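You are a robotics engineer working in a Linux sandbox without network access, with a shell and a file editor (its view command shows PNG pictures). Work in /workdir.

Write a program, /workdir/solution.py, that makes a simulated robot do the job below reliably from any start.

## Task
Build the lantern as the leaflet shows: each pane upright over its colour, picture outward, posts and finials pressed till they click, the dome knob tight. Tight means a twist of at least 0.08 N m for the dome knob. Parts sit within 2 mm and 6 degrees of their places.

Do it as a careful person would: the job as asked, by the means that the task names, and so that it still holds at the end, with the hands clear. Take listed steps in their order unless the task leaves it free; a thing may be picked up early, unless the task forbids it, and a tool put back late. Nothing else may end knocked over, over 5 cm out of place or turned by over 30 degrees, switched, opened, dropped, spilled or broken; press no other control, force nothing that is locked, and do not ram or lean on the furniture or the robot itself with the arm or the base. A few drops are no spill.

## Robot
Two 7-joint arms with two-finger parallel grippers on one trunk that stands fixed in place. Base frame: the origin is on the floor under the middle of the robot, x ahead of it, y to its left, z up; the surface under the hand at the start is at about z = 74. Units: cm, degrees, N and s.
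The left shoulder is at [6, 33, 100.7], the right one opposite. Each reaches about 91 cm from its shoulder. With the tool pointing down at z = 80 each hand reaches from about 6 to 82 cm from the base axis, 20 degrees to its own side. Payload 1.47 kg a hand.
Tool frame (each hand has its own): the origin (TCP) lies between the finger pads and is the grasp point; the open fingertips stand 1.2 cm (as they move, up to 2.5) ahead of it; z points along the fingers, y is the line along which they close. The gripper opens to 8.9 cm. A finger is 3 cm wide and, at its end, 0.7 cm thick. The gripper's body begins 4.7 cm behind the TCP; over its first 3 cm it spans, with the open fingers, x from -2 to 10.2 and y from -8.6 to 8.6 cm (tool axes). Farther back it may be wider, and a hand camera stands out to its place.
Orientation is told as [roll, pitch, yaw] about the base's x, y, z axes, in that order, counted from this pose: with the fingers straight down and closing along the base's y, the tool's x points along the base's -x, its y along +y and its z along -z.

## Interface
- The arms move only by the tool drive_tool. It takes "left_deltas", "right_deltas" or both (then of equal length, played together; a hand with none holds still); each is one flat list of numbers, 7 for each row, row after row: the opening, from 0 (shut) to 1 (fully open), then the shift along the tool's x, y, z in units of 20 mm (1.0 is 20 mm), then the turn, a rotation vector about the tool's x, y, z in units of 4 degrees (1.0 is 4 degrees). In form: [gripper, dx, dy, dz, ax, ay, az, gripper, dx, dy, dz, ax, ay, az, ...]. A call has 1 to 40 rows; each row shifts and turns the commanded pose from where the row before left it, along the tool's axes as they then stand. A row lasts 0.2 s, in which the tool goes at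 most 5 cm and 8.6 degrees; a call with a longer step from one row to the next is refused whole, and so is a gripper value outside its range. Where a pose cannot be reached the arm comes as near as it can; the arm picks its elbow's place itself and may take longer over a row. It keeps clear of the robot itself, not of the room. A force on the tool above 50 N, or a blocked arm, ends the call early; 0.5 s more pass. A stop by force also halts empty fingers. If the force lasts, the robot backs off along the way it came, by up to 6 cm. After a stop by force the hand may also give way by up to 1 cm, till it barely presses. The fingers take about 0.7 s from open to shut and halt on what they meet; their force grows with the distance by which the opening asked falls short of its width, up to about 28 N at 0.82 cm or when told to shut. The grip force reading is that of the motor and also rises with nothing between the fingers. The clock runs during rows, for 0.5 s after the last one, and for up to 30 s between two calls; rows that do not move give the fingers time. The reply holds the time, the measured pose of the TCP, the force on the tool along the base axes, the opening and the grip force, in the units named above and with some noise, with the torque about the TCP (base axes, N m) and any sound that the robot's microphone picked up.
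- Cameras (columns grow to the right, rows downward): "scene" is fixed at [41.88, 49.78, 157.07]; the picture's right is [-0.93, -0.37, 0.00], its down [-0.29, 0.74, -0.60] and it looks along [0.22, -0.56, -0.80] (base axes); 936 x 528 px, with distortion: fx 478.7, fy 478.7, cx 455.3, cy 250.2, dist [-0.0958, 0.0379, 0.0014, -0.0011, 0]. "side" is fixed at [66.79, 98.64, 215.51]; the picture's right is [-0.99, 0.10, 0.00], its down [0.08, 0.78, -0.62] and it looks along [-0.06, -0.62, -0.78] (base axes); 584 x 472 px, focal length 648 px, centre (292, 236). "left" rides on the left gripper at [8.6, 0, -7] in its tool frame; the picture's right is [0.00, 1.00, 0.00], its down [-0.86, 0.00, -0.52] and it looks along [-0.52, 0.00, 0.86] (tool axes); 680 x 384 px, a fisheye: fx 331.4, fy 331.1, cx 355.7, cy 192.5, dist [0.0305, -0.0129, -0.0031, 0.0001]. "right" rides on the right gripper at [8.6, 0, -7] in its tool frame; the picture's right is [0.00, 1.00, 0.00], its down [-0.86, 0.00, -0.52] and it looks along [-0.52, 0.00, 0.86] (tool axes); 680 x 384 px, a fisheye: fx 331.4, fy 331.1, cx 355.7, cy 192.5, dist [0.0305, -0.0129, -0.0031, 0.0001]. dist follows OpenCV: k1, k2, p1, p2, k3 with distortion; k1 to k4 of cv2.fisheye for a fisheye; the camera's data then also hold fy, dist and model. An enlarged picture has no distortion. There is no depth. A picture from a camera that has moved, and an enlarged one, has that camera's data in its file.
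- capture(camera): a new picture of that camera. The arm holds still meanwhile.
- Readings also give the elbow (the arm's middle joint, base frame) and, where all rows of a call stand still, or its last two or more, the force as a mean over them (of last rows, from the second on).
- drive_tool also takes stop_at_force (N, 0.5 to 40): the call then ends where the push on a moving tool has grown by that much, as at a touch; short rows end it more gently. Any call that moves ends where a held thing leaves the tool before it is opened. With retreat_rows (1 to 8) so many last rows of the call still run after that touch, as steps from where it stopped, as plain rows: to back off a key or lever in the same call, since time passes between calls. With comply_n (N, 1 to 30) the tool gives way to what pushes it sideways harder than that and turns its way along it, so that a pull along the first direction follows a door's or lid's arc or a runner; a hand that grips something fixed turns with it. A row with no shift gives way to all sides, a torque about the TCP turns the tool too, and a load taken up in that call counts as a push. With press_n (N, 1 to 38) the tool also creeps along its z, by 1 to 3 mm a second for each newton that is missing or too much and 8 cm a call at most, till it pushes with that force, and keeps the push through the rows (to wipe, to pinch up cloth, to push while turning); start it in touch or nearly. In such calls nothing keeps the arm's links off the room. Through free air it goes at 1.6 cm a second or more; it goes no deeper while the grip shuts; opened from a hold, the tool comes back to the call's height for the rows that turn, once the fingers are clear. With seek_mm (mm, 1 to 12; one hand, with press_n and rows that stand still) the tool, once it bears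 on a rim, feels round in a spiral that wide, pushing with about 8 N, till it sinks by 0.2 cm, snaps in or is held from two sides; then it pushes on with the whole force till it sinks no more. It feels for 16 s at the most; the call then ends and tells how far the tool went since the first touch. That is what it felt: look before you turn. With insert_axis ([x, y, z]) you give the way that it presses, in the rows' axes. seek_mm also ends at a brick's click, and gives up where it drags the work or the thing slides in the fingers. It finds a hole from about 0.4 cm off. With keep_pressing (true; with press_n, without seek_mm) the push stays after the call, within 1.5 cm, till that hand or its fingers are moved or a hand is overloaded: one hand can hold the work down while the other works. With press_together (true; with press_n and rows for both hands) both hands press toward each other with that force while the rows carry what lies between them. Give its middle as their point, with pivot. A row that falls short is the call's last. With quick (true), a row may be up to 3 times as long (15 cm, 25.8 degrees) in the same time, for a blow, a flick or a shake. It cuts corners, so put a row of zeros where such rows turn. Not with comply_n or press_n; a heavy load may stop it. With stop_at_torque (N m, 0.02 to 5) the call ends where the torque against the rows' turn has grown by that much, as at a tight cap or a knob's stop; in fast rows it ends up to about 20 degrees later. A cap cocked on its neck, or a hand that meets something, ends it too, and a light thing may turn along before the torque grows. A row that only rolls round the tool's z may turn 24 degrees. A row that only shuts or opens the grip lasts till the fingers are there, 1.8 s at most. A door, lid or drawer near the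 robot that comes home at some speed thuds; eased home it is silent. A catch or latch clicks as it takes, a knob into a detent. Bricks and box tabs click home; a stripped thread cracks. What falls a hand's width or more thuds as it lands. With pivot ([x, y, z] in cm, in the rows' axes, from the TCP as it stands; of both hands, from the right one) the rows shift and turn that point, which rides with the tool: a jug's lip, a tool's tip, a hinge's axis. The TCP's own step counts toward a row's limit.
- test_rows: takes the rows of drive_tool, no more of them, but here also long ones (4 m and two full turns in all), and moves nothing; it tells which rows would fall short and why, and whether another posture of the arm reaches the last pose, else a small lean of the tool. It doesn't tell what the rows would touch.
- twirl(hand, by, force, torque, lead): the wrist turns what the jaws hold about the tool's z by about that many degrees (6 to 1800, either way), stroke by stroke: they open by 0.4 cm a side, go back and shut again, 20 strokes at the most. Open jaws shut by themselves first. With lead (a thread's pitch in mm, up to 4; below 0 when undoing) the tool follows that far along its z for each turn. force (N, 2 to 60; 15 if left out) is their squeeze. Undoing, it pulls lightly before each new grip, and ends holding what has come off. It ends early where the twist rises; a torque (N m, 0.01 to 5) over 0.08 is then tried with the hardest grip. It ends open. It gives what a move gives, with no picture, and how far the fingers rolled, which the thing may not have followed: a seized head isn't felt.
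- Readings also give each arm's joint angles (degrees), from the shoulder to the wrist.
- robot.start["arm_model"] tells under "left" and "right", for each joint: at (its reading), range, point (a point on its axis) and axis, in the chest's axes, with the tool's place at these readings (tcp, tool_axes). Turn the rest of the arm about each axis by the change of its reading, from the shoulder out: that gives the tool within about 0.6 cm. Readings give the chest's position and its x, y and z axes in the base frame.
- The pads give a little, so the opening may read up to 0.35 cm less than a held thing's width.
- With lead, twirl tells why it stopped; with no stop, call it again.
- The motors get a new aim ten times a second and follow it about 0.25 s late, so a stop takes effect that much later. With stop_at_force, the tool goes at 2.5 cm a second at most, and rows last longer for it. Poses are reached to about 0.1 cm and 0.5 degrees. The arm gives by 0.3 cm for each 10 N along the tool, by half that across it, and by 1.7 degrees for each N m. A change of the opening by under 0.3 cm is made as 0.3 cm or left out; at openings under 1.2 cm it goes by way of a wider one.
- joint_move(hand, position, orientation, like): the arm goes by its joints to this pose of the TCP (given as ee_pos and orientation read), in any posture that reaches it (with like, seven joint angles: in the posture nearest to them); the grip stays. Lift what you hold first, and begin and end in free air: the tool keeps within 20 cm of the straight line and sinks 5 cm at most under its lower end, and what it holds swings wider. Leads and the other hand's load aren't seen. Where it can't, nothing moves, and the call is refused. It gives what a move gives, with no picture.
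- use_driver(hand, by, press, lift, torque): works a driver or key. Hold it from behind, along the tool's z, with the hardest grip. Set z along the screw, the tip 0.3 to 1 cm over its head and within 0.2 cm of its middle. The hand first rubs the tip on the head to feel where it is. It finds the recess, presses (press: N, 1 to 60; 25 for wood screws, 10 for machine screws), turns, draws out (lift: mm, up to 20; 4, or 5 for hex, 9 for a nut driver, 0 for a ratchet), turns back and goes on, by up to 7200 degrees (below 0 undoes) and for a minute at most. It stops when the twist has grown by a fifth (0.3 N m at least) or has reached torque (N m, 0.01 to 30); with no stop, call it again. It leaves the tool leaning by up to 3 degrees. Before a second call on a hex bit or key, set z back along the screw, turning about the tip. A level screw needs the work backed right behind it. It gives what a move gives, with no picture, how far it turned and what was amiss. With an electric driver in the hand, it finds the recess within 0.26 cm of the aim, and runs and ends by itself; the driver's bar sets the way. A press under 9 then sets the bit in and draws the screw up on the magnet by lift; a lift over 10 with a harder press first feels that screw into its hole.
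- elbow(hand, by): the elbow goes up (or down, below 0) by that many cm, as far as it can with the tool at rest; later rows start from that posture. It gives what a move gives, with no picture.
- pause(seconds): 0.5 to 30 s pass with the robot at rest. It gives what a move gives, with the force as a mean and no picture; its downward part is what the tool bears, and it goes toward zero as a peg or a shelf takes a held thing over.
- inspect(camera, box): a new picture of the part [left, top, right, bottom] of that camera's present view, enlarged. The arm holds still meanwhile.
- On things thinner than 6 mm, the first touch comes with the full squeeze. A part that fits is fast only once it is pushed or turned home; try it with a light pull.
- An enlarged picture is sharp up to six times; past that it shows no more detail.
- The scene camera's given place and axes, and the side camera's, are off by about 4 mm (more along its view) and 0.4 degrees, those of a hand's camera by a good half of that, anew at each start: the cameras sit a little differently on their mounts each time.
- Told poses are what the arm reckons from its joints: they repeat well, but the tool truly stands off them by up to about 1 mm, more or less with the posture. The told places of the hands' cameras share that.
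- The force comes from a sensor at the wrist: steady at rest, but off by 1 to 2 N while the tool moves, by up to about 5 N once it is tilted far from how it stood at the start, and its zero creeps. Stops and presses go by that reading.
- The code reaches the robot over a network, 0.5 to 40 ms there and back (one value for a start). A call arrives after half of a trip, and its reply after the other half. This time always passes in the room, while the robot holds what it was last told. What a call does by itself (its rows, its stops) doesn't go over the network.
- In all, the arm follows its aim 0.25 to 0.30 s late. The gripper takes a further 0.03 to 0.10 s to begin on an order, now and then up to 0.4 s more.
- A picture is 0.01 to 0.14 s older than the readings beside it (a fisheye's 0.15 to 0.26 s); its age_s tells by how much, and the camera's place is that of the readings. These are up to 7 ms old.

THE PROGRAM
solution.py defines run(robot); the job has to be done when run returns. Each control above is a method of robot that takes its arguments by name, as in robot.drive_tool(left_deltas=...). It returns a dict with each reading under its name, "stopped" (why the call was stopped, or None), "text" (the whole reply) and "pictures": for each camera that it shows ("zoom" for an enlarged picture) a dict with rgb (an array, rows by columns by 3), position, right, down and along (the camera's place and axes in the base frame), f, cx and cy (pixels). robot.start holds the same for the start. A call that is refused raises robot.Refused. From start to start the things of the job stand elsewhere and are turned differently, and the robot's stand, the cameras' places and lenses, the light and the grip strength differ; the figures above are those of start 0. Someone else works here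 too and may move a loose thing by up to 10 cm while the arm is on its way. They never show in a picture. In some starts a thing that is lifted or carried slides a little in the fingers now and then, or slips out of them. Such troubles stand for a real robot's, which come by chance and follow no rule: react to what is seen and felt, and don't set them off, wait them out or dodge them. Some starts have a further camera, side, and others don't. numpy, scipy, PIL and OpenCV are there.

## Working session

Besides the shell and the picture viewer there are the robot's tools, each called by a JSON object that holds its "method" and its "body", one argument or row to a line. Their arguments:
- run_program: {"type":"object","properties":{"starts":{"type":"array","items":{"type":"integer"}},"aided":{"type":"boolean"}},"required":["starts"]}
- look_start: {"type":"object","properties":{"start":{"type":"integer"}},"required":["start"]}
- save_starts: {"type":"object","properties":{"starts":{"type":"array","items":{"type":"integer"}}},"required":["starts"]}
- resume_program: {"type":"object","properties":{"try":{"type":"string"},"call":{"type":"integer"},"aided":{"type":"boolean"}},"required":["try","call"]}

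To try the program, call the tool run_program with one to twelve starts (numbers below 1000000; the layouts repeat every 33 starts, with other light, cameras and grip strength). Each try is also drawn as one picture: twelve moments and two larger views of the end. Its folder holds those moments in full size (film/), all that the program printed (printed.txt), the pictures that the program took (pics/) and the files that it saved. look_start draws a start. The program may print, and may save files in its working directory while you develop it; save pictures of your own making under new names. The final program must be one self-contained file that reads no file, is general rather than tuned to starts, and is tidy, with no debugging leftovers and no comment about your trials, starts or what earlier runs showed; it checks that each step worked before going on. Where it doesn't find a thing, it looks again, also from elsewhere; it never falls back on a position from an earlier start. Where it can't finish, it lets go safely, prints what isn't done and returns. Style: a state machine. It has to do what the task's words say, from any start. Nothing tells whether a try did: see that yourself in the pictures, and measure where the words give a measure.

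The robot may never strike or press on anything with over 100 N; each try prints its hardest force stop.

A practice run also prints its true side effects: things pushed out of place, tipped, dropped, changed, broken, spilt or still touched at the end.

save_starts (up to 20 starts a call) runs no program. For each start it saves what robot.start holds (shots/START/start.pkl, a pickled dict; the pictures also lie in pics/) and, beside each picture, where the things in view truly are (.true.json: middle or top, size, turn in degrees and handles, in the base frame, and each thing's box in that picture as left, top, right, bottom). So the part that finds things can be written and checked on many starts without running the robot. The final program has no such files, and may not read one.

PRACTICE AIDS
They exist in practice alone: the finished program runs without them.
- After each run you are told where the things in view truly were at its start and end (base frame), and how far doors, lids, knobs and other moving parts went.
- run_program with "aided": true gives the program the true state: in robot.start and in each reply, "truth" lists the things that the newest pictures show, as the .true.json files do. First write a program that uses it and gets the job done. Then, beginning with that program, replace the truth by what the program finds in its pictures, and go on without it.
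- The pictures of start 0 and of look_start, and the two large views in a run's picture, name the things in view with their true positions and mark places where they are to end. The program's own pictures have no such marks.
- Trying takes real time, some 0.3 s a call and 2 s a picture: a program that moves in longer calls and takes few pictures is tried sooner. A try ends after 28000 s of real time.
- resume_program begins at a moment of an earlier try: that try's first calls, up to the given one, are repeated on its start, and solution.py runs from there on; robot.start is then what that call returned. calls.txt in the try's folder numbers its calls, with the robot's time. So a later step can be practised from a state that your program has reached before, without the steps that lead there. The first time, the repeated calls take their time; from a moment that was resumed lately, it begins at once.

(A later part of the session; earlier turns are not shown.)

View /workdir/view/a.png

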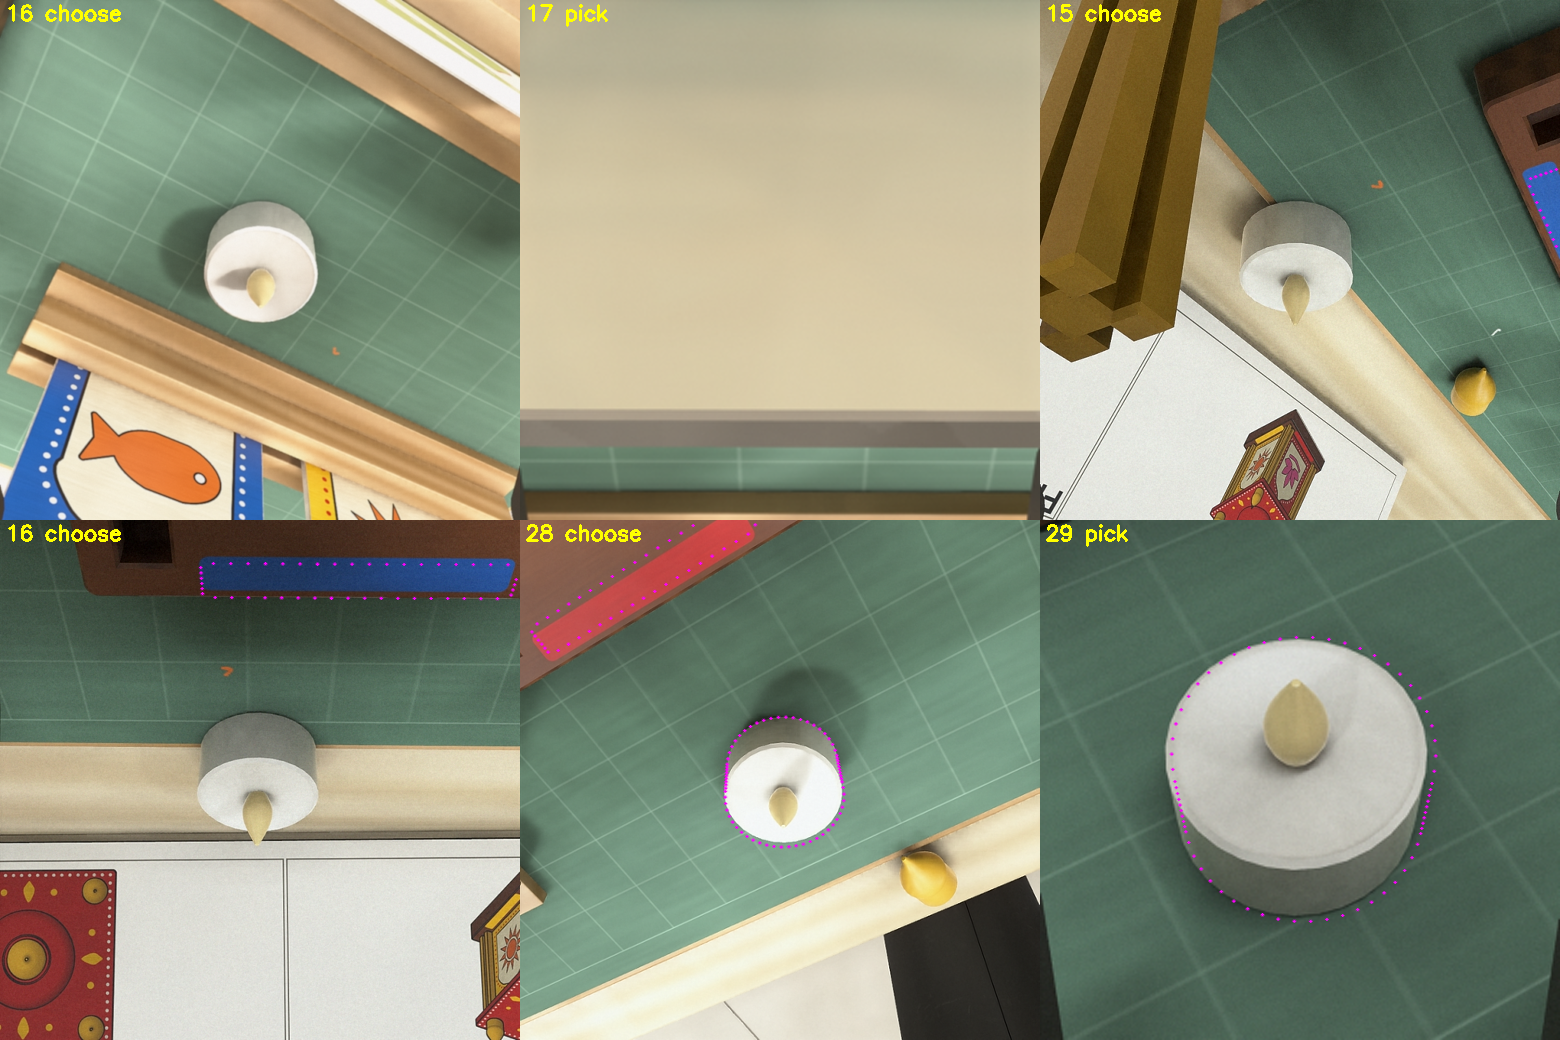

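```bash
cd /workdir/dev; wc -l src/*; cat src/00_head.py src/20_view.py src/30_shapes.py
```

```text
   177 src/00_head.py
   303 src/10_arm.py
   138 src/20_view.py
   217 src/30_shapes.py
   106 src/40_fit.py
   227 src/45_search.py
   352 src/50_bench.py
   191 src/60_pilot.py
   432 src/65_plan.py
   409 src/70_builder.py
  2552 total
"""Builds the festival lantern as its leaflet shows.

The job is a state machine (see Builder.run): survey the table, set the tea light, press in the
posts, slide in the panes, put on the roof, press on the finials, screw on the knob, check, park.
Every part is found by fitting a model of it to pictures of the hand cameras, is looked at again
just before it is gripped, is measured in the fingers before it is joined, and is checked after.
Units are cm, degrees and N. A pose is a 4 x 4 matrix in the robot's base frame.
"""
import collections
import contextlib
import copy
import functools
import itertools
from dataclasses import dataclass, replace
from enum import Enum, auto

import cv2
import numpy as np
from scipy.spatial.transform import Rotation

X, Y, Z = np.eye(3)
NO_BOXES = np.zeros((0, 4, 4))


class Trouble(Exception):
    """A step did not go as planned; the state machine looks again and retries."""


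# ---------------------------------------------------------------------------------------------
# Geometry
# ---------------------------------------------------------------------------------------------

def unit(v):
    v = np.asarray(v, float)
    return v / (np.linalg.norm(v, axis=-1, keepdims=True) + 1e-12)


def norm(v):
    return float(np.linalg.norm(v))


def spin(vector):
    """Rotation matrix of a rotation vector in degrees."""
    return cv2.Rodrigues(np.radians(np.asarray(vector, float)))[0]


def spin_of(matrix):
    """Rotation vector, in degrees, of a rotation matrix."""
    return Rotation.from_matrix(matrix).as_rotvec(degrees=True)


def angle(a, b):
    return float(np.degrees(np.arctan2(norm(np.cross(a, b)), np.dot(a, b))))


def arc(a, b):
    """Rotation vector of the shortest turn from direction a to direction b."""
    return unit(np.cross(a, b)) * angle(a, b)


def heading(v):
    return float(np.degrees(np.arctan2(v[1], v[0])))


def level(degrees):
    """The horizontal unit vector with this heading."""
    return np.array([np.cos(np.radians(degrees)), np.sin(np.radians(degrees)), 0.0])


def wrap(degrees, period=360.0):
    return (degrees + period / 2) % period - period / 2


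def frame(rotation=np.eye(3), position=(0, 0, 0)):
    pose = np.eye(4)
    pose[:3, :3], pose[:3, 3] = rotation, position
    return pose


def axes(y, z):
    """Rotation with this z axis and with its y axis as near y as can be."""
    z = unit(z)
    x = unit(np.cross(y, z))
    return np.column_stack([x, np.cross(z, x), z])


def rigid(pose):
    """The pose without the rounding errors that would otherwise build up in it."""
    return frame(axes(pose[:3, 1], pose[:3, 2]), pose[:3, 3])


def inv(pose):
    return frame(pose[:3, :3].T, -pose[:3, :3].T @ pose[:3, 3])


def apply(pose, points):
    return np.asarray(points, float) @ pose[:3, :3].T + pose[:3, 3]


def moved(pose, shift):
    return frame(pose[:3, :3], pose[:3, 3] + shift)


def backed(pose, distance):
    """The pose drawn back along its own z axis."""
    return moved(pose, -distance * pose[:3, 2])


def nudged(pose, change):
    """The pose shifted by change[:3] and turned by change[3:], both in its own axes."""
    return pose @ frame(spin(change[3:]), change[:3])


def flat(v):
    return np.array([v[0], v[1], 0.0])


def gap(a, b):
    """Horizontal distance between two poses."""
    return norm(a[:2, 3] - b[:2, 3])


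def ramp(value, off, on):
    return np.clip((value - off) / (on - off), 0, 1)


def box(low, high):
    """A box is the matrix that takes the cube from -1 to 1 onto it; a pose times a box is a box."""
    low, high = np.array(low, float), np.array(high, float)
    return frame(np.diag(np.abs(high - low) / 2), (low + high) / 2)


def column(half_x, half_y, bottom, top):
    return box((-half_x, -half_y, bottom), (half_x, half_y, top))


def grown(boxes, margin):
    sizes = np.linalg.norm(boxes[:, :3, :3], axis=1, keepdims=True)
    boxes = boxes.copy()
    boxes[:, :3, :3] *= np.maximum(sizes + margin, 0.01) / sizes
    return boxes


def swept(poses, boxes):
    """The boxes at each of the poses."""
    return (np.array(poses)[:, None] @ boxes).reshape(-1, 4, 4)


def heights(boxes):
    """The heights of the lowest and the highest corner of the boxes."""
    middles, halves = boxes[:, 2, 3], np.abs(boxes[:, 2, :3]).sum(1)
    return float((middles - halves).min()), float((middles + halves).max())


def clearance(first, second):
    """The least gap between two sets of boxes, by their separating axes, up to 3 cm."""
    a, b = first[:, :3], second[:, :3]
    between = a[:, None, :, 3] - b[None, :, :, 3]
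    spans = np.abs(a[:, None, :, :3]).sum(-1) + np.abs(b[None, :, :, :3]).sum(-1)
    i, j = np.nonzero((np.abs(between) < spans + 3.0).all(-1))
    a, b = a[i, :, :3].swapaxes(1, 2), b[j, :, :3].swapaxes(1, 2)
    crossed = np.cross(a[:, :, None], b[:, None]).reshape(-1, 9, 3)
    directions = unit(np.concatenate([a, b, crossed + 1e-6 * a[:, :1]], 1))
    extents = np.abs(directions @ np.concatenate([a, b], 1).swapaxes(1, 2)).sum(-1)
    gaps = np.abs(directions @ between[i, j][..., None])[..., 0] - extents
    return float(gaps.max(-1).min(initial=3.0))


def hidden(eye, points, boxes, inside=True):
    """Which of the points lie behind one of the boxes, or inside one."""
    into = np.linalg.inv(boxes)
    start = (into[:, :3, :3] @ eye + into[:, :3, 3])[:, None]
    way = (points - eye) @ into[:, :3, :3].swapaxes(1, 2) + 1e-9
    one, other = (-1 - start) / way, (1 - start) / way
    enter, leave = np.minimum(one, other).max(-1), np.maximum(one, other).min(-1)
    return ((enter < leave) & (enter > 0) & ((enter if inside else leave) < 1)).any(0)



# ---------------------------------------------------------------------------------------------
# Pictures
# ---------------------------------------------------------------------------------------------

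FINEST = 36  # pixels per cm; the models are no truer than that
MAT_COLOUR = np.array([0.79, 1.0, 0.83])
CREAM = np.array([0.355, 0.34, 0.305])

# How much a pixel has of each tint, from its channels as shares of the brightest one.
TINTS = {
    "gold": lambda r, g, b, light: ramp(np.minimum(r, g) - b - 0.35 * abs(r - g), 0.18, 0.28),
    "yellow": lambda r, g, b, light: ramp(np.minimum(r, g) - b, 0.1, 0.2) * ramp(g, 0.66, 0.76),
    "red": lambda r, g, b, light: ramp(r - g - 1.5 * np.maximum(g - b, 0), 0.22, 0.38),
    "blue": lambda r, g, b, light: ramp(b - r, 0.15, 0.3) * ramp(b - g, 0.0, 0.1),
    "green": lambda r, g, b, light: ramp(g - r, 0.25, 0.36) * ramp(g - b, 0.0, 0.1),
    "wood": lambda r, g, b, light: ramp(r - b, 0.08, 0.16) * ramp(r - g, 0.36, 0.26),
    "mat": lambda r, g, b, light: ramp(g - r, 0.03, 0.1) * ramp(g - b, 0.0, 0.05),
    "pale": lambda r, g, b, light: (ramp(np.ptp([r, g, b], 0), 0.3, 0.2) * ramp(g - r, 0.1, 0.04)
                                    * ramp(light, 0.15, 0.25)),
    "white": lambda r, g, b, light: ramp(np.ptp([r, g, b], 0), 0.15, 0.07) * ramp(light, 0.25, 0.4),
}


class View:
    """A picture by a hand's camera. The camera's pose is corrected by the hand's mount."""

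    def __init__(self, picture, hand):
        self.picture, self.hand, self.tool = picture, hand, hand.pose
        self.fingers = self.tool @ gripper(hand.width)[:SEEN_BOXES]
        self.load = hand.part.boxes if hand.part else NO_BOXES
        self.maps = {}

    @property
    def pose(self):
        return self.tool @ LENS @ self.hand.mount

    @property
    def eye(self):
        return self.pose[:3, 3]

    def map(self, name):
        """The picture in balanced colours ("colour"), or how much of a tint each pixel has."""
        if name == "colour" and name not in self.maps:
            smooth = cv2.GaussianBlur(self.picture["rgb"].astype(np.float32), (0, 0), 0.8)
            gain = self.hand.gain.astype(np.float32)
            self.maps[name] = np.minimum(smooth * gain / 255, gain.min())
        elif name not in self.maps:
            light = self.map("colour").max(-1)
            shares = np.moveaxis(self.map("colour"), -1, 0) / (light + 0.04)
            self.maps[name] = TINTS[name](*shares, light)
        return self.maps[name]

    def pixels(self, points):
        return lens_pixels(self.picture, apply(inv(self.pose), points))

    def shows(self, pixels, margin):
        size = np.array(self.picture["rgb"].shape[1::-1])
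        return ((pixels >= margin) & (pixels <= size - 1 - margin)).all(-1)

    def hues(self, points, blockers):
        """How the colour differs from cream at those of the points that the picture shows."""
        pixels = self.pixels(points)
        colours = sample(self.map("colour"), pixels[None])[0]
        covered = hidden(self.eye, points, np.concatenate([self.fingers, blockers]))
        hues = colours / (colours.sum(1, keepdims=True) + 1e-6) - CREAM
        return hues[self.shows(pixels, 2) & ~covered]

    def painted(self, boxes):
        """An image with the height of the highest box's top wherever the picture shows a box."""
        ring = along_sides([(-1, -1), (1, -1), (1, 1), (-1, 1)], 6)
        faces = [np.insert(ring, axis, side, axis=1) for axis in range(3) for side in (-1, 1)]
        image = np.zeros(self.picture["rgb"].shape[:2], np.float32)
        for one in sorted(boxes[:, None], key=lambda one: heights(one)[1]):
            for face in self.pixels(apply(one[0], faces)):
                cv2.fillPoly(image, [np.round(face).astype(np.int32)], heights(one)[1])
        return image


def along_sides(corners, count):
    """So many points on each side of a polygon."""
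    corners = np.array(corners, float)
    points = np.linspace(corners, np.roll(corners, -1, 0), count, endpoint=False, axis=1)
    return points.reshape(-1, corners.shape[-1])


def lens_pixels(camera, points):
    """Pixel coordinates of points that are given in the camera's own axes."""
    x, y, z = np.moveaxis(points, -1, 0)
    radius = np.hypot(x, y) + 1e-9
    theta = np.arctan2(radius, z)
    if camera.get("model") == "fisheye":
        bent = theta * np.polyval([*camera["dist"][::-1], 1.0], np.minimum(theta, 1.3) ** 2)
    else:
        bent = np.tan(np.minimum(theta, 1.45))
    return np.stack([camera["cx"] + camera["f"] * x * bent / radius,
                     camera["cy"] + camera.get("fy", camera["f"]) * y * bent / radius], -1)


def sample(image, pixels, border=cv2.BORDER_REPLICATE):
    """The image's values at a grid of pixel coordinates."""
    return cv2.remap(image, pixels.astype(np.float32), None, cv2.INTER_LINEAR, borderMode=border)


def white_balance(views):
    """The gains that give the mat its known colour in these pictures of one camera."""
    pixels = np.concatenate([view.picture["rgb"].reshape(-1, 3) for view in views]).astype(float)
    greenish = pixels[(pixels[:, 1] > 1.07 * pixels[:, [0, 2]].max(1)) & (pixels[:, 1] > 50)]
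    if len(greenish) < 1000:
        raise Trouble("the mat is not to be seen")
    colour = np.median(greenish, 0)
    return MAT_COLOUR * colour[1] / colour


def reduced(picture, focal):
    """The picture scaled down to this focal length, if its own is longer."""
    scale = min(1.0, focal / picture["f"])
    rgb = cv2.resize(picture["rgb"], None, fx=scale, fy=scale, interpolation=cv2.INTER_AREA)
    return {"rgb": rgb, "f": picture["f"] * scale,
            **{key: (picture[key] + 0.5) * scale - 0.5 for key in ("cx", "cy")}}


def snap(hand):
    return View(hand.link.call("capture", camera=hand.name)["pictures"][hand.name], hand)


def zoom(hand, points, margin=1.0):
    """An enlarged picture by the hand's camera of the points and so many cm around them."""
    camera = hand.camera
    local = apply(inv(hand.pose @ LENS @ hand.mount), np.reshape(points, (-1, 3)))
    pixels = lens_pixels(camera, local)
    pad = margin * camera["f"] / np.linalg.norm(local, axis=1).min()
    height, width = camera["rgb"].shape[:2]
    low = np.clip(pixels.min(0) - pad, 0, [width - 40, height - 40])
    high = np.clip(pixels.max(0) + pad, low + 40, [width, height])
    reply = hand.link.call("inspect", camera=hand.name, box=[int(v) for v in (*low, *high)])
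    return View(reduced(reply["pictures"]["zoom"], FINEST * local[:, 2].mean()), hand)


# ---------------------------------------------------------------------------------------------
# Models of the things. Each has its origin in the middle of its underside, and z up.
# ---------------------------------------------------------------------------------------------

@dataclass
class Look:
    """The tints that a part shows to the side that it is facing or, without that, to every side.
    Probes are (tint, weight, points); a weight below 0 asks for the tint's absence. A look with a
    colour is only that of the pane of this colour."""

    probes: list
    facing: np.ndarray = None
    colour: str = None


@dataclass(eq=False)
class Shape:
    """What a kind of thing looks like and how much room it takes. A part also has a width at which
    it is gripped, and looks by which it is found wherever it has fallen."""

    name: str
    boxes: list
    edges: list = ()
    width: float = 0.0
    looks: list = ()
    profile: list = None

    def __post_init__(self):
        self.boxes = np.array(self.boxes)
        self.middle = self.boxes[0][:3, 3]


@dataclass(eq=False)
class Thing:
    """A thing in the room. A part that is built in has its seat, which is its pose on the base,
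    and is fast unless it has yet to be pressed or screwed home."""

    shape: Shape
    pose: np.ndarray = None
    seat: np.ndarray = None
    fast: bool = True
    colour: str = None

    @property
    def boxes(self):
        return self.pose @ self.shape.boxes

    @property
    def middle(self):
        return apply(self.pose, self.shape.middle)

    @property
    def corners(self):
        cube = np.array(list(itertools.product((-1, 1), repeat=3)))
        return np.concatenate([apply(one, cube) for one in self.boxes])

    @property
    def tilt(self):
        return angle(self.pose[:3, 2], Z)

    @property
    def fallen(self):
        return self.tilt > 10

    @property
    def lies(self):
        return self.tilt > 45


def edge_samples(starts, ends, one, other, centre):
    """Points along edges, each with the normals of the edge's two faces and the way inward."""
    samples = []
    for start, end, first, second in zip(*(np.reshape(a, (-1, 3)) for a in (starts, ends, one, other))):
        length = norm(end - start)
        count = 1 if length < 0.28 else max(4, int(np.sqrt(length) * 7))
        for share in (np.arange(count) + 0.75) / (count + 0.5):
            point = start + share * (end - start)
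            samples.append([point, first, second, centre - point])
    return np.array(samples)


def loft(tint, rings):
    """The edges of a body that is spanned by rings of corners, the lowest ring first."""
    rings = np.array(rings, float)
    after = np.roll(rings, -1, 1)
    sides = after - rings
    faces = unit(np.cross(sides[:-1] + sides[1:], rings[1:] - rings[:-1]))
    cap = np.broadcast_to(Z, rings[:1].shape)
    layers = np.concatenate([-cap, faces, cap])
    return tint, edge_samples([*rings, *rings[:-1]], [*after, *rings[1:]], [*layers[:-1], *faces],
                              [*layers[1:], *np.roll(faces, 1, 1)], rings.mean((0, 1)))


def rectangle(half_x, half_y, z=0.0):
    return np.array([(-half_x, -half_y, z), (half_x, -half_y, z),
                     (half_x, half_y, z), (-half_x, half_y, z)])


def circle(radius, z=0.0, sides=48):
    return np.array([radius * level(360 * k / sides) + z * Z for k in range(sides)])


def solid(tint, *rings):
    """The looks of a part that has this tint on rings, each given by its height and radius."""
    return [Look([(tint, 1, np.concatenate([circle(radius, z, 8) for z, radius in rings]))])]


def block(tint, half_x, half_y, bottom, top):
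    return loft(tint, [rectangle(half_x, half_y, bottom), rectangle(half_x, half_y, top)])


def revolved(tint, profile):
    return loft(tint, [circle(radius, z) for z, radius in profile])


def marking(tint, corners, place):
    """The outline of a patch of colour in the plane z = 0 of the place."""
    starts = apply(place, corners + 0.01 * Z)
    ends, normal = np.roll(starts, -1, 0), place[:3, 2]
    outward = 1e-3 * unit(np.cross(ends - starts, normal))
    return tint, edge_samples(starts, ends, outward + normal, outward - normal, starts.mean(0))


def turned(degrees, position=(0, 0, 0)):
    return frame(spin(Z * degrees), position)


SIDES = {"blue": 0, "green": 90, "red": 180, "yellow": 270}
QUARTERS = [turned(degrees) for degrees in SIDES.values()]
CORNER = 4.7
MAT_THICKNESS = 0.8

MAT = Shape("mat", [column(16.6, 34.1, 0.0, MAT_THICKNESS)],
            [marking("mat", rectangle(16.0, 33.5), turned(0, Z * MAT_THICKNESS))])
TABLE = Shape("table", [column(90.0, 120.0, -5.0, 0.0)])
LANTERN = Shape("lantern", [column(6.3, 6.3, 0.0, 15.5)])
LEAFLET = Shape("leaflet", [frame(spin(Y * 15)) @ box((-0.5, -23, 0), (14, 23, 32))])
POST_RACK = Shape("post rack", [column(2.4, 10.4, 0.0, 1.5)], [block("wood", 2.4, 10.4, 0.0, 1.5)])
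PANE_RACK = Shape("pane rack", [column(2.6, 10.8, 0.0, 0.6), box((0.3, -10.8, 0), (1.4, 10.8, 2.2)),
                                box((-1.4, -10.8, 0), (-0.3, 10.8, 2.2))],
                  [block("wood", 2.6, 10.8, 0.0, 0.6)])

BASE = Shape("base", [column(6.2, 6.2, 0.0, 2.0)],
             [marking(tint, rectangle(0.456, 3.5), turned(side) @ turned(0, (5.5, 0, 2.0)))
              for tint, side in SIDES.items()])

TEA_LIGHT_PROFILE = [(0.0, 1.9), (2.05, 1.9)]
TEA_LIGHT = Shape("tea light", [column(1.9, 1.9, 0.0, 2.05), column(0.5, 0.5, 2.05, 3.7)],
                  [revolved("pale", TEA_LIGHT_PROFILE)], 3.75,
                  solid("pale", (0.2, 1.7), (1.85, 1.7), (2.8, 0.2)), TEA_LIGHT_PROFILE)


def post_edges():
    """The outline of a post, without the ends of its grooves, and that of its tenon."""
    _, body = loft("gold", [rectangle(half, half, z) for z, half in ((0, 0.8), (9.85, 0.8), (10, 0.72))])
    _, tenon = block("wood", 0.55, 0.55, -0.9, 0.0)
    return [("gold", body[np.abs(body[:, 0, :2]).min(1) > 0.3]), ("wood", tenon[tenon[:, 0, 2] < -0.1])]


POST = Shape("post", [column(0.8, 0.8, 0.0, 10.0), column(0.55, 0.55, -0.9, 0.0)], post_edges(), 1.6,
             solid("gold", (0.3, 0.6), (2.5, 0.6), (7.5, 0.6), (9.7, 0.6)))


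def pane_edges():
    """The outline of a pane, those of its four narrow faces, and that of its picture's field."""
    end = frame(np.column_stack([X, -Z, Y]), (0, 4.25, 4.95))
    field = np.array([(2.97, 1.05, 0), (2.97, 6.4, 0), (2.3, 7.45, 0), (0.85, 8.3, 0), (0, 9.1, 0)])
    return [block(None, 0.15, 4.25, 0.0, 9.9),
            marking("pale", np.concatenate([field, field[-2::-1] * (-1, 1, 1)]),
                    frame(np.column_stack([Y, Z, X]), X * 0.15)),
            *(marking("pale", rectangle(0.15, half), flip @ place) for flip in FLIPS[::2]
              for half, place in ((4.25, turned(0, Z * 9.9)), (4.95, end)))]


def pane_ring(inset):
    """Points that are so far inside the outline of a pane."""
    return along_sides(np.roll(rectangle(4.25 - inset, 4.95 - inset), 1, 1) + Z * 4.95, 6)


# A pane's picture faces along x. Its border has the pane's colour, the field within is cream.
FLIPS = [frame(spin(axis * 180), Z * 4.95) @ turned(0, -Z * 4.95) for axis in (0 * X, Z, X, Y)]
PANE_BORDER = [(0.15, side * y, z) for side in (-1, 1)
               for y, z in ((3.9, 3.5), (3.9, 6.5), (2.7, 8.4), (2.2, 8.7), (3.4, 9.0))]
PANE_FIELD = [(0.15, side * y, z) for side in (-1, 1) for y, z in ((2.5, 1.5), (2.0, 1.4), (2.2, 6.6))]
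PANE_TINTS = {"green": "green", "blue": "blue", "red": "red", "yellow": "gold"}
PANE = Shape("pane", [column(0.15, 4.25, 0.0, 9.9)], pane_edges(), 0.3,
             [*(Look([(tint, 0.7, pane_ring(0.45)), ("pale", 0.3, PANE_FIELD),
                      (tint, -0.4, pane_ring(-0.7))], X, colour)
                for colour, tint in PANE_TINTS.items()),
              Look([("pale", 0.7, pane_ring(0.5)), ("pale", 0.3, pane_ring(2.5)),
                    ("pale", -0.7, pane_ring(-0.7))], -X)])
PANE_HUES = {"green": (-0.5, 0.85, -0.35), "blue": (-0.65, -0.1, 0.75), "red": (0.8, -0.45, -0.35),
             "yellow": (0.5, 0.3, -0.8)}

ROOF = Shape("roof", [column(6.2, 6.2, 0.8, 1.4), column(3.7, 3.7, 0.0, 0.8), column(3.0, 3.0, 1.4, 3.0),
                      column(1.7, 1.7, 3.0, 4.6), column(0.3, 0.3, 4.6, 5.6),
                      *(quarter @ turned(0, (CORNER, CORNER, 0)) @ column(0.25, 0.25, 1.4, 2.2)
                        for quarter in QUARTERS)],
             [block("red", 6.2, 6.2, 0.8, 1.4),
              *(marking("yellow", circle(0.25, sides=8), quarter @ turned(0, (4.66, y, 1.4)))
                for quarter in QUARTERS for y in (-1.82, 1.82))], 3.4,
             [Look([("red", 0.75, along_sides(rectangle(5.7, 5.7, 1.1), 6)),
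                    ("red", 0.25, circle(1.3, 4.2, 8))])])

FINIAL_PROFILE = [(0.0, 0.78), (0.1, 0.85), (0.55, 0.85), (1.0, 0.85), (1.2, 0.9), (1.45, 0.84),
                  (1.7, 0.72), (1.95, 0.57), (2.22, 0.36), (2.45, 0.19), (2.68, 0.11), (2.8, 0.08)]
FINIAL = Shape("finial", [column(0.85, 0.85, 0.0, 1.9), column(0.4, 0.4, 1.9, 2.8)],
               [revolved("gold", FINIAL_PROFILE)], 1.75,
               solid("gold", (0.15, 0.7), (1.3, 0.7), (2.3, 0.1)), FINIAL_PROFILE)

KNOB_PROFILE = [(0.0, 1.3), (0.1, 1.37), (1.5, 1.37), (1.75, 1.4), (2.05, 1.3), (2.5, 1.0),
                (2.9, 0.7), (3.25, 0.3), (3.6, 0.17), (3.8, 0.1)]
KNOB = Shape("dome knob", [column(1.37, 1.37, 0.0, 2.6), column(0.7, 0.7, 2.6, 3.8)],
             [revolved("gold", KNOB_PROFILE)], 2.8,
             solid("gold", (0.15, 1.2), (1.8, 1.2), (3.1, 0.2)), KNOB_PROFILE)
```

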